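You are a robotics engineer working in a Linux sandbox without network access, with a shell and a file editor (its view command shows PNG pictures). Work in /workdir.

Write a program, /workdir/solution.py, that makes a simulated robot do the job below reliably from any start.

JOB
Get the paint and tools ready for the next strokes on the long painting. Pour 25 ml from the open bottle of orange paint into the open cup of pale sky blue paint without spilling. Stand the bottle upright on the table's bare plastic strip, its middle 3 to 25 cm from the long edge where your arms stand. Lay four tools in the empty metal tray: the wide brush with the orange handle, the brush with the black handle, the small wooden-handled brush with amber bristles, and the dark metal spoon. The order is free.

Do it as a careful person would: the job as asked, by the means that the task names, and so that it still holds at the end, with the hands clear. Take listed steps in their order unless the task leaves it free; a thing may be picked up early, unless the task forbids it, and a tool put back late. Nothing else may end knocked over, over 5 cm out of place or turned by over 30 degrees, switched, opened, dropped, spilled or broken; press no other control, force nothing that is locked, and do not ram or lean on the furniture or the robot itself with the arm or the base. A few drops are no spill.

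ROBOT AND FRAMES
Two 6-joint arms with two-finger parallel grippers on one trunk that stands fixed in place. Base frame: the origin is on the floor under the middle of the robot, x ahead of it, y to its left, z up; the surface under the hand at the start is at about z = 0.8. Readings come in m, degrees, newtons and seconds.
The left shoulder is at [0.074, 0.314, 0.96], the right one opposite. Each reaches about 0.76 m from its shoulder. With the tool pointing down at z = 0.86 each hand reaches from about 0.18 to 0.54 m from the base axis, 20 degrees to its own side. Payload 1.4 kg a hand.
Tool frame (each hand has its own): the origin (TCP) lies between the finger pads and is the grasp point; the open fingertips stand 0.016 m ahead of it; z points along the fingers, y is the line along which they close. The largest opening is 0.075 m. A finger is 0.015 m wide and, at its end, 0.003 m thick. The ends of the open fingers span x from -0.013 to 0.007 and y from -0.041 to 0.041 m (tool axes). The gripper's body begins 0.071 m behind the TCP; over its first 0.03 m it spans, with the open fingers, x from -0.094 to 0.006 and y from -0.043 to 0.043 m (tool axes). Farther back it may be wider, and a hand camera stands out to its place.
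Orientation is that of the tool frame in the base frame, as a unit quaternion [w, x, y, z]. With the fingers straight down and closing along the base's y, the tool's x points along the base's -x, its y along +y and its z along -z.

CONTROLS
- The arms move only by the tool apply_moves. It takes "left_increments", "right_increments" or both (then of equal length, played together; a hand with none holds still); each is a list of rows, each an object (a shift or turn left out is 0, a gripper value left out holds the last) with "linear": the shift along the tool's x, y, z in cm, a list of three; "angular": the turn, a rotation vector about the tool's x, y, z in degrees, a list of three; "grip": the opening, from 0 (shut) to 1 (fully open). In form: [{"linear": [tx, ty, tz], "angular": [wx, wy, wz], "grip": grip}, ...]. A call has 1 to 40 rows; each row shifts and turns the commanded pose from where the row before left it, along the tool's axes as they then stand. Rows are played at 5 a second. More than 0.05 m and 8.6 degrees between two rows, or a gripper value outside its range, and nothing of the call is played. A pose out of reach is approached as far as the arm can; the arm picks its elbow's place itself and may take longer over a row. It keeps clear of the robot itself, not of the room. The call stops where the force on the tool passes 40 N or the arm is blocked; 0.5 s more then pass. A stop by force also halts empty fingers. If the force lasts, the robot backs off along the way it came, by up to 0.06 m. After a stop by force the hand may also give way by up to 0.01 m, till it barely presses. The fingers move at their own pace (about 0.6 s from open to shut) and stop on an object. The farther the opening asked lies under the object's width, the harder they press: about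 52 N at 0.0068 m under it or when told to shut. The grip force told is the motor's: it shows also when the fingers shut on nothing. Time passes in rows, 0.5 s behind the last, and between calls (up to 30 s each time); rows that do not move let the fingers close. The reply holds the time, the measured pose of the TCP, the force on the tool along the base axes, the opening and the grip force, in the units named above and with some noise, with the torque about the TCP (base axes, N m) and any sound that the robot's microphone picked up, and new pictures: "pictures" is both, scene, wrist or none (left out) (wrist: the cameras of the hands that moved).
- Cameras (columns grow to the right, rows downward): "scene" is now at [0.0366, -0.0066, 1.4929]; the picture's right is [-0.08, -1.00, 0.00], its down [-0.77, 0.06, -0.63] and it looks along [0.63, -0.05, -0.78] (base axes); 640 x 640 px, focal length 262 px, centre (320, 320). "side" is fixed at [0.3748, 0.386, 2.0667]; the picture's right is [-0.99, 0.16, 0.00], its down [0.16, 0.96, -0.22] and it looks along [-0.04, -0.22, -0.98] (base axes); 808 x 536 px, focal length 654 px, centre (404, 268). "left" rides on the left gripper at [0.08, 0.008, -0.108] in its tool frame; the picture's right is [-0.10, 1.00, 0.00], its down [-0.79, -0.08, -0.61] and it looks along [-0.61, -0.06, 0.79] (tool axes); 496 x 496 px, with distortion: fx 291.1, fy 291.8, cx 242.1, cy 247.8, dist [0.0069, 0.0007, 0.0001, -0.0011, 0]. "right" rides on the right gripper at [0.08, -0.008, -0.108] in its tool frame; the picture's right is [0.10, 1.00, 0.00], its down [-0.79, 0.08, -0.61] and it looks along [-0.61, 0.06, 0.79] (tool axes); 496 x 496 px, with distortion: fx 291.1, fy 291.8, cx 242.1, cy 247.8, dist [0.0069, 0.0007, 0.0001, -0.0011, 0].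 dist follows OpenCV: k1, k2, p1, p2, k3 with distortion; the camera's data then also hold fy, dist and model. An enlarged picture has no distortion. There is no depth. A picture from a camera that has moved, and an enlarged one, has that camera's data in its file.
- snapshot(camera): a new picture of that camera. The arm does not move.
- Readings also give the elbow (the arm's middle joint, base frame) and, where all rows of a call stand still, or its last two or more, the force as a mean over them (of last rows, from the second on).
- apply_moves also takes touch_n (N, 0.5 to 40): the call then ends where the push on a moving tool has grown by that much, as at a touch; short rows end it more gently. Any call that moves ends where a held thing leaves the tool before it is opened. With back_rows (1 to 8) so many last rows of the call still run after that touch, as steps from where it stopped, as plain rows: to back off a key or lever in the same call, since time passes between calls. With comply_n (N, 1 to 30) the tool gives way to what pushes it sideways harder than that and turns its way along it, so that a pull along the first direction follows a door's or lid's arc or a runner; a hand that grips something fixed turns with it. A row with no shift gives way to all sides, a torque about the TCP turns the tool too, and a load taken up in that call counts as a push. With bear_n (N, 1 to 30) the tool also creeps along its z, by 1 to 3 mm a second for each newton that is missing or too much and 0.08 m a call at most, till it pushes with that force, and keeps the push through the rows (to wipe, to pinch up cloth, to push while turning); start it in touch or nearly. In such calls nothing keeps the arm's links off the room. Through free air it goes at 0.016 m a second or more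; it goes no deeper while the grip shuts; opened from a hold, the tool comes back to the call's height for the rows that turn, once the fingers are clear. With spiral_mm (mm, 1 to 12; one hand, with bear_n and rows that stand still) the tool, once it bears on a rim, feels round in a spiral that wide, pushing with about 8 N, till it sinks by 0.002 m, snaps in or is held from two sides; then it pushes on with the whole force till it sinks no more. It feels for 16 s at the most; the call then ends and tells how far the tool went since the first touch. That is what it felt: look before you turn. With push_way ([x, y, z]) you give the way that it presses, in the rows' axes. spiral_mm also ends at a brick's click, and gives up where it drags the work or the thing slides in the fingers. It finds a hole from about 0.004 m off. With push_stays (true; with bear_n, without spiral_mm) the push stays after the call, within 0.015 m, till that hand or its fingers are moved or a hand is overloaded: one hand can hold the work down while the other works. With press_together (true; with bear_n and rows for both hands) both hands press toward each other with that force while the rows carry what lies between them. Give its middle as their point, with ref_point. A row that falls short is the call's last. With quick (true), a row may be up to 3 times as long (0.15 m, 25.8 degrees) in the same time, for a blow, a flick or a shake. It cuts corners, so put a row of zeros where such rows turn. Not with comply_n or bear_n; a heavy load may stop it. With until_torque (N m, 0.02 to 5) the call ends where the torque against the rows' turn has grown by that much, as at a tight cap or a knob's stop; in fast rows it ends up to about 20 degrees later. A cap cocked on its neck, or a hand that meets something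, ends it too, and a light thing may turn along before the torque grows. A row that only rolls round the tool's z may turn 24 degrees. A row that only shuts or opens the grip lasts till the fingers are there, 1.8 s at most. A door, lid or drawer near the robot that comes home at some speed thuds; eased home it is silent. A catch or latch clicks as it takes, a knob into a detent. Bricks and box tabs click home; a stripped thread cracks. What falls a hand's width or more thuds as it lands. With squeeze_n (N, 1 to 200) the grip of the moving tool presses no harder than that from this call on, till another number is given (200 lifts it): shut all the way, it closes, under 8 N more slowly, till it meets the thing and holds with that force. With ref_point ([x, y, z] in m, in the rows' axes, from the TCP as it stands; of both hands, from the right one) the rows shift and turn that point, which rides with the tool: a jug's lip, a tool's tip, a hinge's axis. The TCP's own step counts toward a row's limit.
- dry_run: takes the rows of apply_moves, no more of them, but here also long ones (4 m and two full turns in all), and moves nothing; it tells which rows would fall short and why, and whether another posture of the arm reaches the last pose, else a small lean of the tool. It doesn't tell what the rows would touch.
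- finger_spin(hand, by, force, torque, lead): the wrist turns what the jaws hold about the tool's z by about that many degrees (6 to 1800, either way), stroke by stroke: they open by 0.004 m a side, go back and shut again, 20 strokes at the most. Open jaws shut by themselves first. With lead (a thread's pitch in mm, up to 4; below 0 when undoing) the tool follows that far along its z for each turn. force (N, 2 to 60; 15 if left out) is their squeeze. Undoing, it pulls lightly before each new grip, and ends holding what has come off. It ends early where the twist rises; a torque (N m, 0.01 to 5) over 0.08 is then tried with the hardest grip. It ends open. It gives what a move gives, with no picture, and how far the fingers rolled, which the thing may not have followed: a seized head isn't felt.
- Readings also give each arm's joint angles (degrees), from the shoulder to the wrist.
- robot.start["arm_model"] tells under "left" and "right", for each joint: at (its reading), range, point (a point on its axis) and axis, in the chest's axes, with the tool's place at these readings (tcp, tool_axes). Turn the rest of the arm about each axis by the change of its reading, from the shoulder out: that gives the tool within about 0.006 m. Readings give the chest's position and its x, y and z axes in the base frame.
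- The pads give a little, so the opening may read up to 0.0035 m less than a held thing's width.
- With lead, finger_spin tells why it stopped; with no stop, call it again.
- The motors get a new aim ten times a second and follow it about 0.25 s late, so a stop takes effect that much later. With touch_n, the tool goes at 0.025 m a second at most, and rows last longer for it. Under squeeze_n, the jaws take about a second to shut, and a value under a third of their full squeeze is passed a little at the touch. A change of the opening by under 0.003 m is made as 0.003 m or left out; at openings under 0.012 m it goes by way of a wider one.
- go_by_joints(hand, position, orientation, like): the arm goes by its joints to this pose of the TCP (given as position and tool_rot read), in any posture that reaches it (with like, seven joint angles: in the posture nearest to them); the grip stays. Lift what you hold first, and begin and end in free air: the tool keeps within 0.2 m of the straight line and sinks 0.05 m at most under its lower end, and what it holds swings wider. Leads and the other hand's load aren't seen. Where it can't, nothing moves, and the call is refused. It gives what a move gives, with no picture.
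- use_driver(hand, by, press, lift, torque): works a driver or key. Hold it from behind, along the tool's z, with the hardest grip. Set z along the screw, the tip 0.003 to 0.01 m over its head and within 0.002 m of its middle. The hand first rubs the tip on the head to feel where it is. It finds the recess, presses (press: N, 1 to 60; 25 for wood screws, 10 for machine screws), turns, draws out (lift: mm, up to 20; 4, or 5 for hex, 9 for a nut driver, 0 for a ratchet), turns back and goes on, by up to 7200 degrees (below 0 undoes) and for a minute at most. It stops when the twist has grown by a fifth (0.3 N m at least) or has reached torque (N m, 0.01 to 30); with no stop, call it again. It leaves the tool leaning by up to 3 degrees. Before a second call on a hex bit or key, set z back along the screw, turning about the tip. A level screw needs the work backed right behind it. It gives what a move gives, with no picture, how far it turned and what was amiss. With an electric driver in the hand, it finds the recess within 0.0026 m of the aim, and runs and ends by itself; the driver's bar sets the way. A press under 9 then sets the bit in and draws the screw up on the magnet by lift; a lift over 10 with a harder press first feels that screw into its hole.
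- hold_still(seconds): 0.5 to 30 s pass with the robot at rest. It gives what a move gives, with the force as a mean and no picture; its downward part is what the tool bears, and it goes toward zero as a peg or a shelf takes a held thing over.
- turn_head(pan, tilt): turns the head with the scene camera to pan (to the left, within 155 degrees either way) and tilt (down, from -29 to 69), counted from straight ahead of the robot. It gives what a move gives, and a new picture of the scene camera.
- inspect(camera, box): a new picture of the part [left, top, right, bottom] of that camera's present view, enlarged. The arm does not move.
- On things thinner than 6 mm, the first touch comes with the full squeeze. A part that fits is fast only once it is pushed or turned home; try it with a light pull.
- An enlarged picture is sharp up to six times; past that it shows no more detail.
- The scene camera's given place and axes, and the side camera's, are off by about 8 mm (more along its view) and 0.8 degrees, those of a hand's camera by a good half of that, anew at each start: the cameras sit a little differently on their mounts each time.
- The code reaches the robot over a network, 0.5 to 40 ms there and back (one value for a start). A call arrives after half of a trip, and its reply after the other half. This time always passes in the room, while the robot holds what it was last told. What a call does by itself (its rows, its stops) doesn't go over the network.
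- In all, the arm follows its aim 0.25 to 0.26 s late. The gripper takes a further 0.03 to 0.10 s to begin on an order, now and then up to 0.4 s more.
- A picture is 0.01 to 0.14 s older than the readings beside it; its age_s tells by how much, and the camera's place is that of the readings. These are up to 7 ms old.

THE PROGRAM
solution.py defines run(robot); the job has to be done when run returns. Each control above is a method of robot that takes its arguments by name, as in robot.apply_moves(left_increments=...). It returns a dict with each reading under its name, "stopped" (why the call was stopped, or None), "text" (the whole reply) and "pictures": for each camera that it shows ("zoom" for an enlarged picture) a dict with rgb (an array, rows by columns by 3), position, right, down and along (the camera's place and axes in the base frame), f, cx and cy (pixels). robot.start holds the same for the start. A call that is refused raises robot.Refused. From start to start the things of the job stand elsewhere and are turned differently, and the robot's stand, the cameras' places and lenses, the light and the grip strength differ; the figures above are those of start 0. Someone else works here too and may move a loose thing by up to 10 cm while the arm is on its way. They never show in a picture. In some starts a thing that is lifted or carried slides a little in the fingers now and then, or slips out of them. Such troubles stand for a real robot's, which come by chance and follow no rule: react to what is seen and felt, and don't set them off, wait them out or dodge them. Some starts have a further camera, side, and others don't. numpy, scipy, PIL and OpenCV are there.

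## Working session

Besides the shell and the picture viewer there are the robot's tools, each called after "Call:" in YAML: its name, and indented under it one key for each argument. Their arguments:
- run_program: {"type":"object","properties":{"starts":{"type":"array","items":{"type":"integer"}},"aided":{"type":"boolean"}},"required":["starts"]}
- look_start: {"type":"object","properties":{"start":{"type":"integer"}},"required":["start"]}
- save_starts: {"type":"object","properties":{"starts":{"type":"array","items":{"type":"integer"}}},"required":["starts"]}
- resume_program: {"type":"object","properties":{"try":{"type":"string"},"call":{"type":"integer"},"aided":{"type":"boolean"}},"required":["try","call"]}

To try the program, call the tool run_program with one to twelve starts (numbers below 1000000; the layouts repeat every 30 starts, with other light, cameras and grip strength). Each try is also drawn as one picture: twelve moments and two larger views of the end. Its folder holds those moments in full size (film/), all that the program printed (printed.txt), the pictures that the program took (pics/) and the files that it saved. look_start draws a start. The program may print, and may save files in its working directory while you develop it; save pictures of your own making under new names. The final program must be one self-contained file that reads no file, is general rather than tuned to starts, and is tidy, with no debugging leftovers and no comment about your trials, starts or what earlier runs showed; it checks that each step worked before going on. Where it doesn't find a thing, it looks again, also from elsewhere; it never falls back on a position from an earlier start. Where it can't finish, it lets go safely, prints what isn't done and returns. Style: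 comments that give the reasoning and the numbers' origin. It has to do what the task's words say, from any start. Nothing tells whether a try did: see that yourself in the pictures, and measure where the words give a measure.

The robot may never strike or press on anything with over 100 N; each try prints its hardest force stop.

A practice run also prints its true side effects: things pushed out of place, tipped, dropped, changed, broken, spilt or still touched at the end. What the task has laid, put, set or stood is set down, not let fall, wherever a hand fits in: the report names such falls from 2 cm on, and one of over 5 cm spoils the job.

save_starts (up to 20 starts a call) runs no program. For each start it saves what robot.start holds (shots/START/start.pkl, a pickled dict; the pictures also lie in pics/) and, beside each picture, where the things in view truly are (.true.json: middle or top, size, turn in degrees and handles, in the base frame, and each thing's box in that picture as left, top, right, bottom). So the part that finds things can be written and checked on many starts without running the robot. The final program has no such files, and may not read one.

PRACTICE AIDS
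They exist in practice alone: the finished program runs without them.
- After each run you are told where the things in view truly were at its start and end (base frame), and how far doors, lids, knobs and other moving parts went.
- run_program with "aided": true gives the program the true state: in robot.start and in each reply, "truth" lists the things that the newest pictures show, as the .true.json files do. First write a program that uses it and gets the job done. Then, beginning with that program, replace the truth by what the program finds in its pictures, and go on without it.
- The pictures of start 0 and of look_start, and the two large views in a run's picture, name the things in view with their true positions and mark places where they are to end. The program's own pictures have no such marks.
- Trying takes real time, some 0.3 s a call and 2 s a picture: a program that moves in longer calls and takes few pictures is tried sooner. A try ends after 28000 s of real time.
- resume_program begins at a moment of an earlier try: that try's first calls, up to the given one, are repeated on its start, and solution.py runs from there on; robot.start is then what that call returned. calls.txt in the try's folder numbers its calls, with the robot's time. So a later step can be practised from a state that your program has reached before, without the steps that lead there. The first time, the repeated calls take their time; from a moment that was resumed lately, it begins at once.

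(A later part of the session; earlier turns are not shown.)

```bash
cd /workdir && cat src/dd_gauge.py src/e_plan.py
```

```text
# ---------------------------------------------------------------- how much has been poured
def cup_radius(height):
    """Of the paint in the cup, measured in side views against the cup's height: 25 ml raise it by 6.5 mm."""
    return 0.027 + 0.122 * height


class Gauge:
    """The paint's level in the cup, as the right hand's camera sees it from the side.

    That camera points some degrees off, so its turn and range are first fitted to the paint's body.
    """
    HEIGHTS = np.arange(0.045, 0.09, 0.0001)

    def __init__(self, robot, cup):
        self.robot, self.whole = robot, View(robot.snapshot(camera="right")["pictures"]["right"])
        self.foot = at(cup, TABLE) - self.whole.eye
        self.frame = rot(UP, bearing(self.foot)).T
        line = (self.foot + 0.03 * UP) / np.linalg.norm(self.foot + 0.03 * UP)
        self.axes = np.array([line, self.frame[1], np.cross(line, self.frame[1])])
        self.fit = np.zeros(4)                # roll, tilt and pan in degrees, and metres farther
        self.before, self.base, self.level = None, 0.0, 0.0

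    def points(self, fit, angle, height, out=0.0):
        """On the paint's wall, or so far outside it; angle 0 is its far side."""
        r = cup_radius(height) + out
        local = np.stack(np.broadcast_arrays(r * np.cos(np.radians(angle)), r * np.sin(np.radians(angle)), height), -1)
        ray = (local @ self.frame + self.foot).reshape(-1, 3) + fit[..., None, 3:] * self.axes[0]
        turn = turned(fit[..., :3] * (0, 1, 1) @ self.axes) @ turned(fit[..., :1] * self.axes[0])
        return (self.whole.eye + ray @ np.swapaxes(turn, -1, -2)).reshape(*fit.shape[:-1], *local.shape)

    def zoom(self, low, high):
        """A new picture of the cup between these heights."""
        points = self.points(self.fit, np.arange(0, 360, 45)[:, None], np.array([low, high]), 0.012)
        return View(self.robot.inspect(camera="right", box=self.whole.box(points.reshape(-1, 3)))["pictures"]["zoom"])

    def outline(self, view, fit, gap):
        """The tones just inside and just outside of the flanks and, in the last 12 places, the foot."""
        side, arc = np.linspace(0.005, 0.054, 24), np.linspace(130, 230, 12)
        angle, height = np.concatenate([side * 0 + 95, side * 0 - 95, arc]), np.concatenate([side, side, arc * 0])
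        return [view.read(self.points(fit, angle, height - g * (height == 0), g * (height > 0)))[0] for g in (-gap, gap)]

    def search(self):
        """Finds a patch of the cup's shape and of one bluish colour; returns how sure that is (to about 1)."""
        turns = np.arange(-13, 13.1, 0.4)
        fits = grid([-3, 3], turns, turns, [0]).reshape(-1, 4)
        inner, outer = self.outline(self.whole, fits, 0.004)
        core = self.whole.read(self.points(fits, np.tile([145, 180, 215], 4), np.repeat([0.008, 0.02, 0.032, 0.044], 3)))[0]
        colour = core.mean(1, keepdims=True)
        inside, outside, middle = (np.tanh(np.linalg.norm((x - colour) * (2, 7, 7), axis=-1)).mean(1)
                                   for x in (inner, outer, core))
        scores = (2 * outside - inside - middle) * np.clip((outer[:, -12:] - colour).mean(1) @ (0, 1, 1) / 0.4, 0, 1)
        self.fit = fits[scores.argmax()]
        return float(scores.max())

    def refine(self, view):
        def edges(fit, gap):
            inner, outer = self.outline(view, fit, gap)
            return np.tanh(np.linalg.norm((outer - inner) * (3, 5, 5), axis=-1)).mean(-1) - (fit[..., 3] / 0.15)**2

        scan = np.linspace(-1, 1, 15)
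        for gap, spans in ((0.001, (8, 0.6, 0.7, 0.03)), (0.0005, (2, 0.2, 0.2, 0.015))):
            for moved in ((1, 0, 1, 1), (0, 1, 0, 0)):
                fits = self.fit + grid(*[scan * span if m else [0] for m, span in zip(moved, spans)]).reshape(-1, 4)
                self.fit = fits[edges(fits, gap).argmax()]
        self.fit, _ = climb(lambda fit: edges(fit, 0.0004), self.fit, np.array([0.3, 0.03, 0.03, 0.002]))

    def wall(self):
        """The tones along the cup's far wall in a new picture, in rows by HEIGHTS."""
        return self.zoom(0.04, 0.11).read(self.points(self.fit, np.linspace(-55, 55, 80), self.HEIGHTS[:, None]))[0]

    def find_level(self, wall, counts, least):
        """Sets the level to the best edge among the places that count, if at least so much of it shows."""
        step = np.roll(wall, 4, 0) - np.roll(wall, -4, 0)
        step = step[..., 0] + 0.5 * np.linalg.norm(step[..., 1:], axis=-1)      # paint is brighter, or of another hue
        shown = (np.tanh(step / 0.12) * counts).mean(1)
        row = 8 + shown[8:-8].argmax()
        if shown[row] > least:
            self.level = np.median(self.HEIGHTS[row - 8 + step[row - 8:row + 9].argmax(0)])
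        return shown[row] > least

    def zero(self, calm):
        """Takes the level before the pour; False if the cup or its level doesn't show."""
        if self.search() < 0.4:
            return False
        self.refine(self.zoom(-0.006, 0.1))
        self.before = self.wall()
        found = self.find_level(self.before, (self.HEIGHTS < 0.069)[:, None], 0.6)      # the cup's own ridge is at 71 mm
        self.base = self.level + 0.0007 * calm                # once it ripples, the same paint shows that much higher
        return found

    def poured(self):
        """Millilitres since zero(), or None if the level doesn't show.  Edges in the unchanged background don't count."""
        wall, heights = self.wall(), self.HEIGHTS[:, None]
        change = wall - self.before
        change -= np.median(change[self.HEIGHTS > 0.08].reshape(-1, 3), axis=0)        # the exposure varies
        covered = np.roll(np.tanh(np.linalg.norm(change, axis=-1) / 0.08), 4, 0)
        near = (heights > max(self.level - 0.002, self.base - 0.0015)) & (heights < self.level + 0.004)
        if not self.find_level(wall, near * np.where(heights < self.base, 1, covered), 0.3):
            return None
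        return 1e6 * math.pi * cup_radius((self.base + self.level) / 2)**2 * (self.level - self.base)


# ---------------------------------------------------------------- keeping clear of things
# A finger's sections, measured in pictures of the hand: (z, least x, thickness) in the tool frame.
FINGER = [(0.016, -0.010, 0.003), (0.0, -0.022, 0.008), (-0.020, -0.040, 0.014),
          (-0.040, -0.056, 0.022), (-0.055, -0.080, 0.033), (-0.062, -0.097, 0.037)]


def finger_points(opening, side):
    return np.array([(x, side * (opening / 2 + y), z) for z, least, thick in FINGER
                     for x in np.linspace(least, 0.007, 4) for y in (0, thick)])


def hand_points(opening):
    """Points on the fingers, the body, the motor and the camera, in the tool frame."""
    body = grid(np.linspace(-0.094, 0.006, 4), np.linspace(-1, 1, 5) * (opening / 2 + 0.037), [-0.071, -0.1])
    motor = [np.array([-0.044, 0, z]) + 0.035 * heading(a) for z in (-0.13, -0.17, -0.21) for a in range(0, 360, 45)]
    camera = grid([0.04, 0.075, 0.106], [-0.025, 0.025], [-0.095, -0.13])
    return np.vstack([finger_points(opening, 1), finger_points(opening, -1), body.reshape(-1, 3), motor, camera.reshape(-1, 3)])


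def gaps(points, posts):
    """Distance from the points to each post.  A post is an upright cylinder: (x, y, radius, top)."""
    aside = np.hypot(points[:, None, 0] - posts[:, 0], points[:, None, 1] - posts[:, 1]) - posts[:, 2]
    above = points[:, None, 2] - posts[:, 3]
    return np.where((aside > 0) & (above > 0), np.hypot(aside, above), np.maximum(aside, above)).min(0)


def tool_posts(tool, pose):
    centres = placed(np.outer(tool.beads[:, 0], [1, 0, 0]), pose)
    return np.column_stack([centres[:, :2], tool.beads[:, 1], centres[:, 2] + tool.height])


def tray_posts(pose):
    rim = grid(np.linspace(-1, 1, 21), np.linspace(-1, 1, 15), [0]).reshape(-1, 3)
    rim = placed(rim[np.abs(rim).max(1) == 1] * [*(TRAY_RIM - 0.008), 0], pose)
    return np.column_stack([rim[:, :2], np.tile([0.008, TABLE + TRAY_HEIGHT], (len(rim), 1))])


def joint_path(corners_q, side, step, turn):
    """Poses along straight joint moves, at most step metres and turn degrees apart."""
    poses = []
    for q0, q1 in zip(corners_q, corners_q[1:]):
        probe = [pose_for(q0 + (q1 - q0) * t, side) for t in np.linspace(0, 1, 5)]
        need = max(max(np.linalg.norm(b[0] - a[0]) / step, np.linalg.norm(turn_of(b[1] @ a[1].T)) / turn)
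                   for a, b in zip(probe, probe[1:]))
        n = math.ceil(4 * need - 1e-6)
        poses += [pose_for(q0 + (q1 - q0) * k / n, side) for k in range(1, n + 1)]
    return poses


def nearest_joints(p, R, side):
    """Joints for (p, R); where it is out of reach, for a pose a little nearer or leaning more."""
    inward = heading(bearing(arm_base(side) - p))
    q = next(q for q in (joints_for(p + back * inward, R, side) for back in np.arange(0, 0.4, 0.004)) if q is not None)
    return np.clip(q, LOW + 3, HIGH - 3)


def route(start, end, side, points, posts, step, turn):
    """The lowest way from start to end that keeps the points (tool frame) clear of the posts and the table.

    Returns its poses and the metres of clearance that it lacks.
    """
    def clearances(pose):
        world = points @ pose[1].T + pose[0]
        return np.append(gaps(world, posts), world[:, 2].min() - TABLE)

    # 3 cm covers the errors of the head camera and the arm; next to the ends, no nearer than they are.
    wanted = np.minimum(0.03, np.minimum(clearances(start), clearances(end)) - 0.003)
    options = []
    for height in (0.0, 0.89, 0.93, 0.97, 1.01, 1.06, 1.11):
        for back in (0.0, 0.07, 0.14):
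            ends = [nearest_joints(*pose, side) for pose in (start, end)]
            over = []
            for p, R in (start, end):
                out = at(p - arm_base(side), 0)
                inward = out * min(back, max(0, np.linalg.norm(out) - 0.24)) / np.linalg.norm(out)
                over.append(nearest_joints(at(p, max(p[2], height)) - inward, R, side))
            poses = joint_path([ends[0], *over, ends[1]], side, step, turn)[:-1] + [end]
            lack = max(0.0, max((wanted - clearances(pose)).max() for pose in poses))
            if lack == 0:
                return poses, lack
            options.append((poses, lack))
    return min(options, key=lambda option: option[1])


# ---------------------------------------------------------------- how to take a tool and where to lay it
# side: which hand; along: where on the tool; flip: the hand's yaw against the tool's; lean and roll:
# the hand's tilt along and about the tool's axis.
Hold = namedtuple("Hold", "side along flip lean roll")
ToolPlan = namedtuple("ToolPlan", "merit clearance hold")


def opening_for(tool, hold):
    return min(OPEN, tool.width(hold.along) + 0.028)      # 14 mm a side: twice the error left after two looks


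def grasp_pose(pose, hold):
    """The fingertips on the table, either side of the tool at pose."""
    R, roll = tool_axes(pose[2] + hold.flip, hold.lean), rot(heading(pose[2]), hold.roll)
    back = 0.007 * math.sin(math.radians(max(hold.lean, 0))) * UP - 0.016 * R[:, 2] * [0.5, 0.5, 1]
    return placed([(hold.along, 0, 0.004)], pose)[0] + roll @ (back - 0.004 * UP), roll @ R


def slots(tool, tray, neighbours):
    """Places on the tray's floor as (merit, (x, y, yaw)): its own lane, with even gaps to what lies there."""
    # The spoon's lane is on the side of the left arm, the only one that reaches the spoon.
    yaw = tray[2] + (0 if heading(tray[2] + 90) @ (arm_base(1) - at(tray, 0)) > 0 else 180)
    spare = TRAY_FLOOR[0] - tool.along[-1] - 0.016
    options = []
    for turn in (0, 180):
        for along in np.unique(np.linspace(-1, 1, 5) * max(spare, 0)):
            for across in np.arange(-0.076, 0.077, 0.004):
                slot = np.array([*placed([(along, across, 0)], (*tray[:2], yaw))[0, :2], yaw + turn])
                gap = TRAY_FLOOR[1] - abs(across) - tool.half.max()
                if len(neighbours):
                    own = tool_posts(tool, slot)
                    between = np.linalg.norm(own[:, None, :2] - neighbours[:, :2], axis=-1) - own[:, 2:3] - neighbours[:, 2]
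                    gap = min(gap, between.min())
                if TRAY_FLOOR[1] - abs(across) > tool.half.max():
                    options.append((300 * min(gap, 0.008) + 60 * min(gap, 0.016) - 90 * abs(across - tool.lane), slot))
    return sorted(options, key=lambda option: -option[0])


def comfort(p, R, side, rise):
    """Degrees left to the joints' stops at this pose, and a little above it; the elbow's count half."""
    least = 99.0
    for q in (joints_for(p, R, side), joints_for(p + rise * UP, R, side)):
        if q is None:
            return -99.0
        least = min(least, (q - LOW).min(), (HIGH - q).min(), q[2] / 2)
    return least


def plan_laying(hold, places):
    """The best (merit, slot, hold) to lay a held tool with, or None; rolling it about its axis buys reach."""
    best = None
    for worth, slot in places:
        if best is not None and worth + 0.15 * 18 < best[0]:
            break
        for more in (0, -10, 10, -20, 20):
            rolled = hold._replace(roll=hold.roll + more)
            ease = comfort(*grasp_pose(slot, rolled), hold.side, 0.05)
            merit = worth + 0.15 * min(ease, 18) - 0.05 * abs(more) - 0.02 * abs(rolled.roll)
            if ease >= 6 and abs(rolled.roll) <= 20 and (best is None or merit > best[0]):
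                best = (merit, slot, rolled)
    return best


def plan_tool(tool, pose, places, posts):
    """The best ToolPlan, or None if no hand can both take the tool and lay it in one of the places."""
    grasps = []
    # At 40 degrees of lean the hand's camera would touch the tools.
    for hold in map(Hold._make, itertools.product((1, -1), tool.holds, (0, 180), range(-10, 31, 10), (0, -12, 12))):
        p, R = grasp_pose(pose, hold)
        ease = comfort(p, R, hold.side, 0.05)
        if ease >= 6:
            points = hand_points(opening_for(tool, hold)) @ R.T + p
            clear = min(gaps(points + rise * UP, posts).min() for rise in (0, 0.04, 0.08))
            merit = 400 * min(clear, 0.008) + 100 * min(clear, 0.02) + 0.15 * min(ease, 18)
            merit -= 0.03 * abs(hold.lean - 12) + 0.1 * abs(hold.roll) + 2.5 * (hold.along != tool.holds[0])
            grasps.append(ToolPlan(merit, clear, hold))
    best = None
    for grasp in sorted(grasps, reverse=True):
        if best is not None and grasp.merit + places[0][0] + 0.15 * 18 < best.merit:
            break
        laying = plan_laying(grasp.hold, places)
        if laying is not None and (best is None or grasp.merit + laying[0] > best.merit):
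            best = grasp._replace(merit=grasp.merit + laying[0])
    return best


# ---------------------------------------------------------------- how to take, tip and stand the bottle
HOLD = 0.085                              # up the bottle: lower, the hand's camera would meet the table
BACKS = (0.10, 0.045, 0.0)                # the first look, the second, and the hold
RIGHT_EYE = np.array([0.08, -0.008, -0.108])      # the right hand's camera in its tool frame (task text)
NECK = 0.018                              # radius of the bottle's mouth


def holding_pose(foot, yaw, lean, back=0.0):
    """The fingers round the upright bottle; or so far back, with its foot in the camera's view."""
    depth = np.interp(lean, (55, 69), (-0.002, 0.002))      # deeper, the hand's body would meet the neck
    return foot + (HOLD + 0.15 * back) * UP + (depth - back) * heading(yaw), tool_axes(yaw, lean - 80 * back)


def bottle_points(lean):
    """Points on the held bottle, in the tool frame."""
    p, R = holding_pose(np.zeros(3), 0, lean)
    rings = [(0, 0.03), (0.045, 0.03), (0.09, 0.03), (0.135, 0.03), (BOTTLE.height, NECK)]
    return (np.array([z * UP + r * heading(a) for z, r in rings for a in range(0, 360, 45)]) - p) @ R


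def plan_hold(xy, posts, leans=(69, 62, 55)):
    """The best way for the left hand to the bottle at xy: (merit, clearance, yaw, lean).

    Over 69 degrees of lean the camera meets the table, under 55 the hand meets the bottle's neck.
    """
    points, options = hand_points(OPEN), []
    for swing in range(-60, 61, 10):
        yaw = bearing(at(xy, 0) - arm_base(1)) + swing
        for lean in leans:
            poses = [holding_pose(at(xy, TABLE), yaw, lean, back) for back in BACKS]
            ease = min(comfort(p, R, 1, 0.04) for p, R in poses)
            if ease > 1:
                clear = min(gaps(points @ R.T + p, posts).min() for p, R in poses)
                merit = 400 * min(clear, 0.012) + 80 * min(clear, 0.035) + 0.4 * min(ease, 8) - 0.02 * abs(swing)
                options.append((merit + 0.1 * lean, clear, yaw, lean))
    return max(options, default=None)


def plan_stand(edge, bare, posts, lean):
    """Where to stand the bottle, as (xy, yaw): on bare strip, well inside the 3 to 25 cm that are asked for."""
    options = []
    for xy in grid(edge + np.arange(0.08, 0.191, 0.0183), np.arange(-0.08, 0.47, 0.025)).reshape(-1, 2):
        room = gaps(at(xy, TABLE)[None], posts).min() - BOTTLE.radius
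        plan = plan_hold(xy, posts, [lean]) if room > 0.02 else None
        if plan is not None:
            merit = plan[0] + 100 * min(room, 0.05) - 25 * abs(xy[0] - edge - 0.14) + 15 * bare(xy)
            options.append((merit, xy, plan[2]))
    return max(options, key=lambda option: option[0])[1:] if options else None


def lip_place(cup, way, tilt):
    """Where the lip is to be, with the bottle's body 22 mm clear of the rim.

    Slow paint creeps some 20 mm back under the neck before it falls, so the lip goes a little past the middle.
    """
    over = np.interp(tilt, (40, 60, 70, 80), (0.12, 0.072, 0.057, 0.046))
    return at(cup, TABLE + CUP.height + over) + 0.005 * heading(way)


def pouring_pose(cup, lean, way, twist, tilt):
    """The hand with the bottle tipped toward the heading way; twist: the hand's yaw against that heading."""
    p, R = holding_pose(-BOTTLE.height * UP - NECK * heading(way), way + twist, lean)
    tip = rot(heading(way + 90), tilt)
    return lip_place(cup, way, tilt) + tip @ p, tip @ R


def plan_pour(cup, lean, posts):
    """The best (way, twist).  Tipped across the head camera's view, the bottle's foot and the cup's foot show."""
    points, options = np.vstack([hand_points(0.06), bottle_points(lean)]), []
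    across = bearing(cup) - 110
    for way in across + np.arange(-40, 41, 10):
        for twist in range(0, 46, 5):
            poses = [pouring_pose(cup, lean, way, twist, tilt) for tilt in (40, 55, 70, 88)]
            ease = min(comfort(p, R, 1, 0.02) for p, R in poses)
            if ease > 4:
                clear = min(gaps(points @ R.T + p, posts).min() for p, R in poses)
                merit = 300 * min(clear, 0.02) + 0.2 * min(ease, 20) - 0.04 * abs(way - across) - 0.04 * abs(twist - 20)
                options.append((merit, way, twist))
    return max(options)[1:] if options else None


def watching_poses(cup, posts):
    """Poses of the right hand, best first, from which its camera sees the paint beyond the fingertips.

    The camera looks down by 5 degrees: the paint's far edge then stands clear, and its height hardly
    depends on the camera's.
    """
    options = []
    for swing, far in itertools.product((0, -12, 12, -24, 24), (0.36, 0.32, 0.40, 0.28)):
        yaw = bearing(at(cup, 0) - arm_base(-1)) + swing
        R = tool_axes(yaw, 61)
        p = at(cup, TABLE + 0.068) - far * rot(heading(yaw + 90), 5) @ heading(yaw) - R @ RIGHT_EYE
        ease = comfort(p, R, -1, 0.04)
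        if ease > 3 and gaps(hand_points(OPEN) @ R.T + p, posts).min() > 0.02:
            options.append((0.3 * min(ease, 10) - 30 * abs(far - 0.35) - 0.08 * abs(swing), swing, (p, R)))
    options.sort(key=lambda option: -option[0])
    return [next(pose for _, other, pose in options if other == swing)
            for swing in dict.fromkeys(option[1] for option in options)]
```

```bash
cd /workdir && cat src/f_bench.py src/g_tools.py
```

```text
# ---------------------------------------------------------------- what is where, and the arms' ways over it
HEAD_POSES = ((5, 58), (25, 50), (-15, 65))      # pan and tilt; the first has the whole strip in view
ROUND = {"bottle": BOTTLE, "cup": CUP}


def usual_tone(table):
    """That of the bare strip, which covers this band of x wherever the robot stands."""
    return np.median(table[(XS > 0.33) & (XS < 0.48)].reshape(-1, 3), axis=0)


class Bench:
    def __init__(self, robot):
        self.robot = robot
        self.hands = {1: Hand(robot, "left"), -1: Hand(robot, "right")}
        self.place = {}                       # name: (x, y) or (x, y, yaw), where it was last seen or put
        self.unseen = []                      # what the last survey didn't find
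        self.whole = self.table = self.strip = self.edge = None

    def turn_head(self, pan, tilt):
        self.whole = View(self.robot.turn_head(pan=pan, tilt=tilt)["pictures"]["scene"])

    def zoom(self, points):
        """The part of the head camera's view that holds these points."""
        return View(self.robot.inspect(camera="scene", box=self.whole.box(points))["pictures"]["zoom"])

    def head_view(self):
        return Mosaic([self.zoom(corners((XS[0], y0, TABLE), (0.66, y1, TABLE)))
                       for y0, y1 in ((-0.2, 0.22), (0.19, 0.62), (-0.6, -0.17))])

    def hand_view(self, hand):
        """A hand's picture without its own fingers and body."""
        view = View(self.robot.snapshot(camera=hand.name)["pictures"][hand.name])
        for part in (finger_points(hand.width, 1), finger_points(hand.width, -1),
                     corners((-0.09, -0.07, -0.058), (0.006, 0.07, -0.075))):
            view.hide(part @ hand.R.T + hand.p)
        return view

    def other_views(self):
        """With the head turned other ways, then from each hand at two places over the table."""
        for pan, tilt in HEAD_POSES[1:]:
            self.turn_head(pan, tilt)
            view = self.head_view()
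            self.turn_head(*HEAD_POSES[0])
            yield view
        for hand, y in itertools.product(self.hands.values(), (0.14, 0.4)):
            p = np.array([self.edge + 0.08, y * hand.side, 1.02])
            self.travel(hand, p, tool_axes(0, 15), opening=OPEN)
            view = self.hand_view(hand)
            self.park(hand)
            yield view

    def locate(self, view, names):
        """Looks for the named things in one view; returns those that it doesn't find.

        The things themselves score about 0.8 or more, look-alikes up to 0.64.  Less will do where a
        thing was last known to be, since neighbours in the tray spoil its outline.
        """
        table, unseen = from_above(view, TABLE + 0.008), []
        for name in names:
            last = self.place.get(name)
            if name in TOOLS:
                fits = find_tool(view, table, TOOLS[name], last)
            else:
                fits = find_tray(view, last) if name == "tray" else ROUND[name].find(view, usual_tone(table))
            scores = [score + 0.12 * (last is not None and math.dist(pose[:2], last[:2]) < 0.03) for pose, score in fits]
            if max(scores) > 0.68:
                self.place[name] = fits[np.argmax(scores)][0]
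            else:
                unseen.append(name)
        return unseen

    def survey(self, names):
        """Finds the table's edge and the named things, with both arms parked."""
        view = self.head_view()
        self.table = from_above(view, TABLE + 0.008)
        self.strip, self.edge = usual_tone(self.table), find_edge(self.table)
        self.unseen = self.locate(view, names)
        others = self.posts(but=["cap"])
        for xy in find_cap(view, self.strip):
            if gaps(at(xy, TABLE)[None], others).min() > 0.035 and not self.in_tray(xy):
                self.place["cap"] = xy
                break
        if self.unseen:
            for view in self.other_views():
                self.unseen = self.locate(view, self.unseen)
                if not self.unseen:
                    break

    def bare(self, xy):
        """How much of the table within 5 cm of xy looks like the strip (0 to 1)."""
        patch = self.table[np.abs(XS - xy[0]) < 0.05][:, np.abs(YS - xy[1]) < 0.05].reshape(-1, 3)
        even = np.abs(patch[:, 0] - np.median(patch[:, 0])) < 0.12
        return float((even & (np.linalg.norm((patch - self.strip)[:, 1:], axis=1) < 0.15)).mean())

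    def in_tray(self, points, inset=0.0):
        if "tray" not in self.place:
            return False
        tray = self.place["tray"]
        local = (np.atleast_2d(points)[:, :2] - tray[:2]) @ rot(UP, tray[2])[:2, :2]
        return bool((np.abs(local) < TRAY_RIM - inset).all())

    def posts(self, but=()):
        """All that stands or lies on the table, as posts; first the painting and the paints behind the strip."""
        posts = [[[0.95, y, 0.27, 0.92] for y in np.arange(-0.3, 0.5, 0.1)]]
        sizes = {"bottle": (BOTTLE.radius, BOTTLE.height), "cup": (CUP.radius, CUP.height), "cap": (0.021, 0.057)}
        for name, pose in self.place.items():
            if name in but:
                continue
            if name in sizes:
                posts.append([[*pose, sizes[name][0], TABLE + sizes[name][1]]])
            else:
                posts.append(tray_posts(pose) if name == "tray" else tool_posts(TOOLS[name], pose))
        return np.vstack(posts)

    def travel(self, hand, p, R, load=None, **options):
        """To a pose by the lowest clear way; load: points of a held thing in the tool frame."""
        points, pace = hand_points(max(hand.width, options.get("opening", 0))), (0.035, 6.5)
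        if load is not None:
            points, pace = np.vstack([points, load]), (0.02, 4.0)
        poses, lack = route(hand.goal, (p, R), hand.side, points, self.posts(), *pace)
        if lack > 0.012:
            raise Setback(f"no clear way for the {hand.name} hand")
        hand.play(poses, **options)

    def park(self, hand):
        """Beside the table, out of the head camera's way; higher than the bottle."""
        yaw = 70 * hand.side
        p, R = at(arm_base(hand.side) + 0.24 * heading(yaw), 1.0), tool_axes(yaw, 15)
        for _ in range(3):
            if math.dist(hand.goal[0], p) < 0.005:
                return
            try:
                hand.back_out()
                self.travel(hand, p, R)
            except Setback as setback:
                print(setback)
                hand.way_out = at(hand.p, max(hand.p[2], 1.0)), None


# ---------------------------------------------------------------- laying a tool
def is_laid(bench, name):
    """Both its ends lie inside the tray's rim."""
    ends = np.outer(TOOLS[name].along[[0, -1]], [1, 0, 0])
    return name in bench.place and bench.in_tray(placed(ends, bench.place[name]), 0.006)


def places_for(bench, name):
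    lying = [tool_posts(TOOLS[other], bench.place[other]) for other in TOOLS if other != name and other in bench.place]
    lying = [post for posts in lying for post in posts if bench.in_tray(post)]
    return slots(TOOLS[name], bench.place["tray"], np.array(lying))


class ToolStep:
    """Takes one tool and lays it in the tray."""

    def __init__(self, bench, name, hold):
        self.bench, self.name, self.hold = bench, name, hold
        self.tool, self.hand, self.origin = TOOLS[name], bench.hands[hold.side], bench.place[name]
        self.width = self.tool.width(hold.along)
        self.offset = np.zeros(3)             # the arm's readings less the head camera's places
        self.load = None                      # points of the held tool in the tool frame

    def run(self):
        self.take()
        try:
            self.put(*self.carry())
        except Setback:
            if self.holding():                # better back on the table than left in the hand
                self.hand.back_out()
                self.hover(self.origin, self.hold)
                self.put(self.origin, self.hold)
            raise

    def holding(self):
        return self.load is not None and self.hand.width > 0.3 * min(self.width, self.tool.height)

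    def take(self):
        hand, tool, hold, pose = self.hand, self.tool, self.hold, self.origin
        # The first look allows for the head camera's error, the second for what the way down adds.
        high = hold._replace(lean=max(hold.lean, 18))
        for rise, reach, way in ((0.085, 0.06, high), (0.035, 0.02, hold)):
            p, R = grasp_pose(pose, way)
            if way is high:
                self.bench.travel(hand, p + rise * UP, R, opening=OPEN)
            else:
                hand.way_out = hand.goal
                hand.move(p + rise * UP, R, opening=opening_for(tool, hold))
            hand.settle(0.004)
            pose, score = spot_tool(self.bench.hand_view(hand), tool, pose, reach, hold.along)
            # Farther off than the cameras err, it has been moved, and may now lie close to something else.
            if score < 0.55 or math.dist(pose[:2], self.origin[:2]) > 0.045:
                raise Setback(f"the {self.name} isn't where it was")
        p, R = grasp_pose(pose, hold)
        hand.move(p + 0.035 * UP, R)
        hand.settle()
        hand.way_out = p + 0.06 * UP, R
        hand.touch_down(p[2] - 0.035)
        hand.move(hand.goal[0] + 0.004 * UP)  # eases the push, so that the fingers slide on the table
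        hand.grip(0, squeeze_n=200)
        self.offset = at(pose - self.origin, 0)
        outline = [(a, b * half, up) for a, half in tool.beads for b in (-1, 1) for up in (0, tool.height)]
        self.load = (placed(outline, pose) - p) @ R
        if not self.holding() or hand.width > self.width + 0.014:
            hand.grip(opening_for(tool, hold))
            raise Setback(f"the fingers didn't close on the {self.name}")
        del self.bench.place[self.name]
        hand.back_out()

    def hover(self, pose, hold):
        p, R = grasp_pose(pose, hold)
        self.bench.travel(self.hand, p + self.offset + 0.05 * UP, R, self.load)
        self.hand.settle()

    def carry(self):
        """Over its place in the tray, once the tray is seen to be there still; returns that place and the hold."""
        bench = self.bench
        for _ in range(3):
            laying = plan_laying(self.hold, places_for(bench, self.name))
            if laying is None:
                break
            self.hover(*laying[1:])
            tray = bench.place["tray"]
            seen, score = fit_tray(bench.zoom(corners((*(tray[:2] - 0.2), TABLE), (*(tray[:2] + 0.2), TABLE))), tray)
            if score > 0.45 and math.dist(seen[:2], tray[:2]) < 0.012:      # the arm hides up to half of the rim
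                return laying[1:]
            self.hover(self.origin, self.hold)
            if "tray" in bench.locate(bench.head_view(), ["tray", *(name for name in TOOLS if name in bench.place)]):
                break
        raise Setback("the tray has moved")

    def put(self, pose, hold):
        hand = self.hand
        if not self.holding():
            raise Setback(f"the {self.name} has slipped out")
        hand.way_out = hand.goal
        hand.move(hand.goal[0] - 0.01 * UP)
        hand.touch_down(grasp_pose(pose, hold)[0][2] - 0.035)
        hand.move(hand.goal[0] + 0.004 * UP)
        hand.grip(hand.width + 0.016)         # no wider, for the neighbours' sake
        self.load, self.bench.place[self.name] = None, pose
        hand.back_out()
```

```bash
cd /workdir && cat src/h_bottle.py src/i_run.py; cat dev/log.py dev/e_full.py dev/data.py dev/blevel.py; ls runs | tail -30
```

```text
# ---------------------------------------------------------------- pouring, and standing the bottle
AMOUNT, CLOSE_ENOUGH = 25.0, 2.0          # ml; the gauge itself is good to about 2 ml
STILL_DRY = 54                            # degrees of tilt at which no paint leaves the bottle, full to its shoulder
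STEEPEST = 95                             # level, plus the error of the arm's readings


def bottle_stands(bench):
    """Upright and 3 to 25 cm from the edge, with 2 cm to spare for the camera's error."""
    return "bottle" in bench.place and "bottle" not in bench.unseen and 0.05 < bench.place["bottle"][0] - bench.edge < 0.23


class BottleStep:
    """Takes the bottle, pours what is still to be poured, and stands it on the strip."""

    def __init__(self, bench):
        self.bench, self.hand, self.watcher = bench, bench.hands[1], bench.hands[-1]
        self.poured, self.stood = 0.0, False
        self.lean = self.way = self.twist = self.load = None
        self.offset = self.aim = np.zeros(3)  # the arm's readings less the head camera's places: at the table, over the cup

    def enough(self):
        return self.poured > AMOUNT - 2 * CLOSE_ENOUGH

    def holding(self):
        return self.load is not None and self.hand.width > 0.025      # the neck, the slimmest part, is 35 mm

    def run(self):
        self.take()
        try:
            if not self.enough() and "cup" not in self.bench.unseen:
                self.pour()
        finally:
            self.bench.park(self.watcher)
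            self.stand()

    def take(self):
        bench, hand, origin = self.bench, self.hand, self.bench.place["bottle"]
        plan = plan_hold(origin, bench.posts(but=["bottle"]))
        if plan is None or plan[1] < 0:
            raise Setback("no way to the bottle")
        yaw, self.lean = plan[2:]
        foot = at(origin, TABLE)
        bench.travel(hand, *holding_pose(foot, yaw, self.lean, BACKS[0]), opening=OPEN)
        # The fingers have 7 mm to spare a side, so the hand looks twice on its way in.
        for back, spans in zip(BACKS[1:], ([0.05, 0.05, 0.03], [0.012, 0.012, 0.008])):
            hand.settle()
            foot, _, score = BOTTLE.spot(bench.hand_view(hand), foot, UP, np.diag(spans) @ rot(UP, yaw).T)
            if score < 0.7 or math.dist(foot[:2], origin) > 0.045:
                raise Setback("the bottle isn't where it was")
            hand.way_out = holding_pose(foot, yaw, self.lean, BACKS[0])
            if back == 0:
                hand.move(*holding_pose(foot, yaw, self.lean, BACKS[1]), step=0.01)
                hand.settle()
            hand.move(*holding_pose(foot, yaw, self.lean, back), step=0.01)
        hand.settle()
        hand.grip(0, squeeze_n=40)            # ten times its weight, and it keeps its shape
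        if abs(hand.width - 2 * BOTTLE.radius) > 0.008:
            hand.grip(OPEN)
            raise Setback("the fingers didn't close on the bottle")
        self.offset, self.load = foot - at(origin, TABLE), bottle_points(self.lean)
        self.stood, hand.way_out = False, (hand.goal[0] + 0.04 * UP, None)
        del bench.place["bottle"]
        hand.back_out()

    def tipped(self, tilt):
        p, R = pouring_pose(self.bench.place["cup"], self.lean, self.way, self.twist, tilt)
        return p + self.aim, R

    def line_up(self, tilt):
        """Tips the bottle so far and corrects its place by the head camera; False if the cup isn't there any more.

        Bottle and cup are in one picture, so the camera's own error drops out.
        """
        bench, hand, cup = self.bench, self.hand, self.bench.place["cup"]
        hand.move(*self.tipped(tilt), step=0.008, turn=3)
        hand.settle()
        p, R = holding_pose(np.zeros(3), 0, self.lean)
        foot, axis = hand.p - hand.R @ R.T @ p - self.aim, hand.R @ R.T @ UP
        view = bench.zoom(np.vstack([at(cup, TABLE) + corners((-0.06, -0.06, 0), (0.06, 0.06, 0.1)),
                                     foot + corners([-0.08] * 3, [0.08] * 3)]))
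        seen, score = CUP.fit(view, cup, bench.strip)
        if score < 0.5 or math.dist(seen, cup) > 0.008:
            return False
        line = (foot - view.eye) / np.linalg.norm(foot - view.eye)
        across = heading(bearing(line) + 90)
        seen, seen_axis, score = BOTTLE.spot(view, foot, axis, [0.035 * across, 0.035 * np.cross(line, across), 0.0015 * line])
        if score < 0.45:
            raise Setback("the held bottle doesn't show")
        # The fitted lean is rough, so only half of it is carried on to the lip.
        self.aim = self.aim - (seen - foot) - 0.5 * BOTTLE.height * (seen_axis - axis)
        return True

    def watch(self):
        """The right hand's camera on the cup: a Gauge that is set to zero, or None."""
        bench, robot, cup = self.bench, self.bench.robot, self.bench.place["cup"]
        for pose in watching_poses(cup, bench.posts())[:3]:
            bench.travel(self.watcher, *pose, opening=OPEN)
            self.watcher.settle(0.004)
            robot.hold_still(seconds=1)
            gauge = Gauge(robot, cup)
            if gauge.zero(calm=self.poured == 0):
                return gauge
        return None

    def pour(self):
        bench, hand = self.bench, self.hand
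        for _ in range(3):
            plan = plan_pour(bench.place["cup"], self.lean, bench.posts())
            if plan is None:
                break
            (self.way, self.twist), self.aim = plan, self.offset
            bench.travel(hand, *self.tipped(40), self.load)
            gauge = self.watch() if self.line_up(40) else None
            if gauge is not None and self.line_up(STILL_DRY - 2):
                try:
                    return self.measure_out(gauge)
                finally:
                    hand.move(*self.tipped(40), step=0.012, turn=8)
            # Upright, aside and higher than the cup, wherever that is now, and look for it again.
            hand.move(*self.tipped(40), step=0.012)
            bench.park(self.watcher)
            bench.travel(hand, *holding_pose(np.array([bench.edge + 0.12, 0.45, 0.95]), 28, self.lean), self.load)
            if bench.locate(bench.head_view(), ["cup"]):
                break
        raise Setback("the cup isn't to be reached or read")

    def measure_out(self, gauge):
        """Lets the paint run and reads it again at rest; tops it up if it is short."""
        before, tilt = self.poured, STILL_DRY
        self.hand.move(*self.tipped(tilt), step=0.008, turn=3)
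        self.hand.settle()
        for _ in range(3):
            tilt = self.let_run(gauge, before, tilt)
            self.hand.move(*self.tipped(tilt - 15), turn=8)
            self.bench.robot.hold_still(seconds=1.5)
            readings = [ml for ml in (gauge.poured() for _ in range(3)) if ml is not None]
            self.poured = before + float(np.median(readings)) if readings else self.poured
            if self.poured > AMOUNT - CLOSE_ENOUGH:
                return
            tilt -= 2

    def let_run(self, gauge, before, tilt):
        """Tips in small steps, a picture to each, until the amount is about to be reached; returns the last tilt.

        The bottle's fill sets where the paint starts.  From there each degree gives about 9 ml, and
        1 ml a second more.
        """
        history, doubts, steepest = [], 0, STEEPEST
        while tilt < steepest and doubts < 3:
            self.hand.move(*self.tipped(tilt), turn=3)
            ml = gauge.poured()
            if ml is None:
                tilt, doubts = tilt - 3, doubts + 1
                continue
            self.poured, doubts = before + max(ml, 0), 0
            history = history[-3:] + [(self.hand.time, self.poured)]
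            flow = max(0, np.polyfit(*np.transpose(history), 1)[0]) if len(history) > 2 else 0
            left = AMOUNT - self.poured
            if left < 1.6 * flow + 0.3:       # what runs on until the next picture and while it tips back
                return tilt
            if ml < 1.5:
                tilt += 1.5 if tilt < 66 else 0.6
            else:
                steepest = min(steepest, tilt + 12)
                tilt += float(np.clip(0.1 + 0.4 * (min(1.8, 0.4 + left / 6) - flow), -0.5, 0.5))
        raise Setback("the level in the cup doesn't rise as it should")

    def stand(self):
        bench, hand = self.bench, self.hand
        posts = bench.posts()
        for _ in range(3):
            plan = plan_stand(bench.edge, bench.bare, posts, self.lean) if self.holding() else None
            if plan is None:
                break
            spot, yaw = plan
            foot = at(spot, TABLE) + self.offset
            p, R = holding_pose(foot, yaw, self.lean)
            try:
                hand.back_out()
                bench.travel(hand, p + 0.04 * UP, R, self.load)
                hand.settle()
                hand.way_out = hand.goal
                hand.touch_down(p[2] - 0.045)
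            except Setback as setback:
                print(setback)
                posts = np.vstack([posts, [*spot, 0.0, TABLE + 0.001]])      # try elsewhere
                continue
            hand.way_out = holding_pose(foot, yaw, self.lean, BACKS[0])
            hand.grip(OPEN)
            self.load, self.stood, bench.place["bottle"] = None, True, spot
            return hand.back_out()
        raise Setback("the bottle couldn't be stood" if self.holding() else "the bottle has slipped out")


# ---------------------------------------------------------------- the job
TRIES = 5                                 # for each tool and for the bottle


def undone(bench, bottle):
    names = [name for name in TOOLS if not is_laid(bench, name)]
    return names + ["bottle"] * (not (bottle.enough() and bottle.stood and bottle_stands(bench)))


def next_step(bench, bottle, tries):
    """(name, step), both None if nothing more can be done.  Tools come first, the roomiest one first: each makes room for the rest."""
    names = [name for name in undone(bench, bottle) if name not in bench.unseen and tries[name] < TRIES]
    plans = {name: plan_tool(TOOLS[name], bench.place[name], places_for(bench, name), bench.posts(but=[name]))
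             for name in names if name in TOOLS and "tray" not in bench.unseen}
    plans = {name: plan for name, plan in plans.items() if plan is not None and plan.clearance > -0.003}
    name = max(plans, key=lambda name: (-tries[name], min(plans[name].clearance, 0.012)), default=None)
    if "bottle" in names and (name is None or plans[name].clearance < 0.008 and tries["bottle"] == 0):
        return "bottle", bottle
    return name, None if name is None else ToolStep(bench, name, plans[name].hold)


def run(robot):
    bench = Bench(robot)
    bottle, tries = BottleStep(bench), Counter()
    bench.turn_head(*HEAD_POSES[0])
    for hand in bench.hands.values():         # nothing is known yet: straight up, over the tallest thing
        hand.way_out = at(hand.p, 1.0), tool_axes(bearing(-hand.R[:, 0]), 15)
    while True:
        for hand in bench.hands.values():
            bench.park(hand)
        try:
            # The pour changes the colour by which the cup is known.
            bench.survey(["tray", "bottle", *TOOLS] + ["cup"] * (not bottle.enough()))
        except Setback as setback:
            print(setback)
        name, step = next_step(bench, bottle, tries)
        if step is None:
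            break
        tries[name] += 1
        try:
            step.run()
        except (Setback, robot.Refused) as setback:
            print(setback)
        if step.holding():
            print(f"The {name} stays in the hand: it couldn't be set down.")
            break
    print(f"Poured {bottle.poured:.1f} ml.")
    for name in undone(bench, bottle):
        if name in TOOLS:
            print(f"Not done: the {name} isn't in the tray.")
        else:
            print("Not done: the bottle isn't seen standing on the strip." if bottle.enough() else "Not done: the pour.")

# ---- development only
import json as _json, time as _time
class Logged:
    def __init__(s,robot):
        s._r=robot; s.start=robot.start; s.Refused=robot.Refused; s.n=0; s.tag=''; s.f=open('log.jsonl','w'); s.last=robot.start; s._w('start',{},robot.start)
    def _w(s,m,k,r):
        d={'n':s.n,'m':m,'tag':s.tag,'k':{a:b for a,b in k.items() if 'incre' not in a},'pics':list(r.get('pictures',{}))}
        d.update({a:b for a,b in r.items() if a not in ('pictures','text','arm_model')})
        s.f.write(_json.dumps(d,default=lambda o:o.tolist())+'\n'); s.f.flush()
    def __getattr__(s,m):
        def call(**k):
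            r=getattr(s._r,m)(**k); s.n+=1; s._w(m,k,r); s.last={**s.last,**r}; return r
        return call
    def truth(s,name):
        return next((t for t in s.last.get('truth',[]) if name in t['name']),None)
import sys as _sys
_F=None; _R=None
_K={'wide brush':'wide orange','black brush':'black mop','small brush':'small amber','spoon':'old spoon','bottle':'squeeze bottle','cup':'blue paint cup','tray':'drip tray','cap':'nozzle cap'}
def _f(x):
    if isinstance(x,(float,np.floating)): return '%.3f'%x
    if isinstance(x,np.ndarray): return np.array2string(x,precision=3,suppress_small=True) if x.size<8 else '..'
    if isinstance(x,(tuple,list)): return '('+' '.join(_f(y) for y in x)+')'
    return str(x)
def P(*a): print('%6.1f'%_R.last['time'],'#%d'%_R.n,*map(_f,a),file=_F,flush=True)
def _t(name):
    t=_R.truth(_K[name]); return '' if not t else 'TRUE %s y%s t%s'%(t['centre'],t['yaw'],t.get('tilt'))
def _wrap(owner,name,after=None,tag=None):
    g=globals(); f=g[name] if owner is None else getattr(owner,name)
    def w(*a,**k):
        old=_R.tag
        if tag: _R.tag=tag if isinstance(tag,str) else tag(*a)
        try: r=f(*a,**k)
        except Setback as e: P('  !!',name,e); raise
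        finally: _R.tag=old
        if after: after(r,*a)
        return r
    if owner is None: g[name]=w
    else: setattr(owner,name,w)
def _by(): return _sys._getframe(3).f_code.co_name
_S={}
_wrap(None,'find_tool',lambda r,v,t,tool,last:_S.__setitem__([n for n in TOOLS if TOOLS[n] is tool][0][:2],'%.2f'%max(s for p,s in r)))
_wrap(None,'find_tray',lambda r,*a:_S.__setitem__('tray','%.2f'%max(s for p,s in r)))
_wrap(Round,'find',lambda r,s,*a:_S.__setitem__('bo' if s is BOTTLE else 'cup','%.2f'%max(s for p,s in r)))
def _loc(r,b,*a): P('locate',' '.join(k+v[1:] for k,v in _S.items()),'unseen',r,'cap',b.place.get('cap')); _S.clear()
_wrap(Bench,'locate',_loc)
_wrap(Bench,'survey',None,'survey')
_wrap(None,'next_step',lambda r,b,*a:P('NEXT',r[0],getattr(r[1],'hold',''),b.place.get(r[0]),_t(r[0]) if r[0] else ''))
_wrap(None,'spot_tool',lambda r,*a:_by()=='take' and P('  spot',r))
_wrap(None,'fit_tray',lambda r,v,g,*a:_by()=='carry' and P('  tray',r[0]-g,r[1]))
_wrap(Round,'spot',lambda r,s,v,f,*a:P('  bottle',(r[0]-f)*1000,r[2],_t('bottle')))
_wrap(Round,'fit',lambda r,s,v,f,*a:_by()=='line_up' and P('  cup',(r[0]-f)*1000,r[1],_t('cup')))
_wrap(ToolStep,'take',lambda r,s:P('  taken',s.hand.width,s.offset*1000,_t(s.name)),lambda s:'take '+s.name)
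_wrap(ToolStep,'carry',lambda r,s:P('  over',r[0],r[1].roll,s.hand.width,_t(s.name)),lambda s:'carry '+s.name)
_wrap(ToolStep,'put',lambda r,s,*a:P('  put',_t(s.name)))
def _bz(tag):
    h=_B.hand; old=_R.tag; _R.tag=tag; v=View(_R.snapshot(camera='left')['pictures']['left']); xy=_B.bench.place['bottle']
    _R.inspect(camera='left',box=v.box(at(xy,TABLE)+corners((-0.04,-0.04,-0.03),(0.04,0.04,0.19)))); _R.tag=old
_hv=Bench.hand_view
def _hv2(s,h):
    if _R.tag=='take bottle' and not hasattr(_B,'seen'): _B.seen=1; _bz('b0')
    return _hv(s,h)
Bench.hand_view=_hv2
_wrap(BottleStep,'__init__',lambda r,s,*a:globals().__setitem__('_B',s))
_wrap(BottleStep,'take',lambda r,s:P('  taken',s.hand.width,s.lean,s.offset*1000),'take bottle')
_wrap(BottleStep,'line_up',lambda r,s,t:P('  line_up',t,r,s.aim*1000),lambda s,t:'align %d %.1f %d %d'%(t,s.way,s.twist,s.lean))
_wrap(BottleStep,'watch',None,'obs')
_wrap(Gauge,'search',lambda r,g:P('  search',r))
_wrap(Gauge,'zero',lambda r,g:P('  zero',r,g.fit,g.level*1000))
_M=[]
_wrap(BottleStep,'tipped',lambda r,s,t:setattr(s,'_t',t))
_wrap(Gauge,'poured',lambda r,g:_M.append('%.1f:%s'%(_B._t,'X' if r is None else '%.1f'%r)))
def _mo(r,s,*a): P('  pour',' '.join(_M)); _M.clear()
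_wrap(BottleStep,'let_run',_mo,'pour')
_wrap(BottleStep,'measure_out',_mo,'after')
_wrap(None,'plan_stand',lambda r,e,b,*a:P('  stand',e,r,r and b(r[0])))
def _st(r,s): _R.hold_still(seconds=6); _bz('b1'); P('  stood',_t('bottle'))
_wrap(BottleStep,'stand',_st,'stand')
_run=run
def run(robot):
    global _F,_R; _F=open('notes.txt','w'); _R=Logged(robot); _run(_R); P('END',' '.join(_M))
import sys,json,glob,os,numpy as np,cv2
sys.path[:0]=['/workdir','/workdir/dev']
from mont import mont
np.set_printoptions(precision=4,suppress=True,linewidth=200)
def load(f):
    j=json.load(open(f+'.json')); p={k:(np.array(v) if isinstance(v,list) else v) for k,v in j.items()}; p['rgb']=np.ascontiguousarray(cv2.imread(f+'.png')[...,::-1]); return p
def log(run): return [json.loads(l) for l in open(run+'/log.jsonl')]
def pics(run):
    """(log entry, camera, file stem) for each picture the program took"""
    L=[e for e in log(run) if e['pics'] and e['m']!='start']; F=sorted(f[:-4] for f in glob.glob(run+'/pics/*.png') if '/000_' not in f)
    nums=sorted({f.split('/')[-1].split('_')[0] for f in F},key=int); out=[]
    assert len(nums)==len(L),(len(nums),len(L))
    for n,e in zip(nums,L):
        for c in e['pics']: out.append((e,c,f'{run}/pics/{n}_{c}'))
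    return out
NAME=dict(bottle='orange squeeze bottle',cup='sky blue paint cup',wide='wide orange brush',black='black mop brush',small='small amber brush',spoon='old spoon',tray='metal drip tray',cap='orange nozzle cap',strip='bare front strip')
def truth(e): return {k:t for t in e.get('truth',[]) for k,n in NAME.items() if t['name']==n}
def lib(*parts):
    ns={}
    exec(compile('\n'.join(open(f).read() for f in sorted(glob.glob('/workdir/src/*.py')) if not parts or os.path.basename(f)[0] in parts),'lib','exec'),ns); return ns
def show(ims,cols,size=None): mont([np.ascontiguousarray(np.clip(i,0,255).astype('u1')[...,::-1]) if i.ndim==3 else cv2.cvtColor(np.clip(i,0,255).astype('u1'),cv2.COLOR_GRAY2BGR) for i in ims],'/workdir/m.png',cols,size)
from data import *
L=lib('a','c','d'); globals().update({k:L[k] for k in 'UP rot heading Rotation bearing View BOTTLE at TABLE read_at climb turned'.split()})
PROF=np.array([(3,29.6),(129.5,29.6),(143.5,17.2),(158,17.2)])/1000
def pts(v,x,ang,z,r):
    foot=x[:3]; ax=turned([x[3],x[4],0])@UP; to=v.eye-foot; to=to-ax*(to@ax); to/=np.linalg.norm(to); s=np.cross(ax,to)
    return foot+r[...,None]*(np.cos(ang)[...,None]*to+np.sin(ang)[...,None]*s)+z[...,None]*ax
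def score(v,x,gap,prof=PROF):
    far=np.linalg.norm((v.eye-x[:3])[:2]); z=np.concatenate([np.linspace(0.008,0.125,24),np.linspace(prof[1,0]+0.003,prof[2,0]-0.002,10),np.linspace(0.147,0.156,4)]); r=np.interp(z,*prof.T); sl=((z>prof[1,0])&(z<prof[2,0]))*1.0
    a=np.arccos(r/far); arc=np.radians(np.linspace(-65,65,20)); top=np.radians(np.linspace(-50,50,10))
    A=np.concatenate([a,-a,arc,top]); Z=np.concatenate([z,z,arc*0+0.0005,top*0+0.158]); R=np.concatenate([r,r,arc*0+0.029,top*0+0.0172])
    dz=np.concatenate([sl*0.7,sl*0.7,arc*0-1,top*0+1]); dr=np.concatenate([1-0.3*sl,1-0.3*sl,arc*0,top*0])
    i,s1=v.read(pts(v,x,A,Z-gap*dz,R-gap*dr)); o,s2=v.read(pts(v,x,A,Z+gap*dz,R+gap*dr))
    return (np.tanh((i-o)[:,1]*2.5)*s1*s2).mean()
def level(f,centre,im=False):
    v=View(load(f)); foot,ax,s=BOTTLE.spot(v,at(centre,TABLE),UP,np.eye(3)*0.025); best=None
    line=(foot-v.eye)/np.linalg.norm(foot-v.eye)
    for d in (-0.01,0,0.01):
        x=np.array([*(foot+d*line),0,0])
        for gap in (0.003,0.002,0.001,0.001,0.0007): x,s=climb(lambda x:score(v,x,gap),x,np.array([gap,gap,gap,gap*600,gap*600]))
        if best is None or s>best[1]: best=x,s
    x,s=best; Z,A=np.meshgrid(np.arange(0.165,-0.006,-0.0002),np.radians(np.linspace(-70,70,200)),indexing='ij')
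    u=v.pixel(pts(v,x,A,Z,np.interp(Z,*PROF.T)-0.0008)); T=read_at(v.tones,u)[0]; st=np.tanh(np.linalg.norm(np.roll(T,4,0)-np.roll(T,-4,0),axis=-1)/0.15).mean(1); z=Z[:,0]; st*=(z>0.06)&(z<0.12)
    return z[st.argmax()]*1000,st.max(),s,read_at(v.rgb,u)[0]
if __name__=='__main__':
    ims=[]
    for run in sys.argv[1:]:
        P=pics(run); out=[]
        for tag in ('look 0.100','back'):
            e,c,f=[x for x in P if x[0]['tag']==tag][-1]; z,q,s,im=level(f,truth(e)['bottle']['centre']); out.append(z); im=im.astype('f')*1.5; im[int((165-z)/0.2),:30]=255; ims.append(im); print(run,tag,round(z,1),round(q,2),round(s,2))
        print('   ml',round((out[0]-out[1])*np.pi*2.87**2/10,1))
    cv2.imwrite('m.png',np.hstack(ims).clip(0,255).astype('u1')[...,::-1])
010_start7
010_start9
011_start1
012_start16
013_start16
014_start0
014_start3
015_start10
015_start12
015_start17
015_start20
015_start23
015_start26
015_start28
015_start29
015_start4
015_start6
016_start0
017_start0
018_start0
018_start12
019_start10
019_start12
019_start17
019_start3
020_start10
020_start17
020_start3
021_start1
021_start14
```

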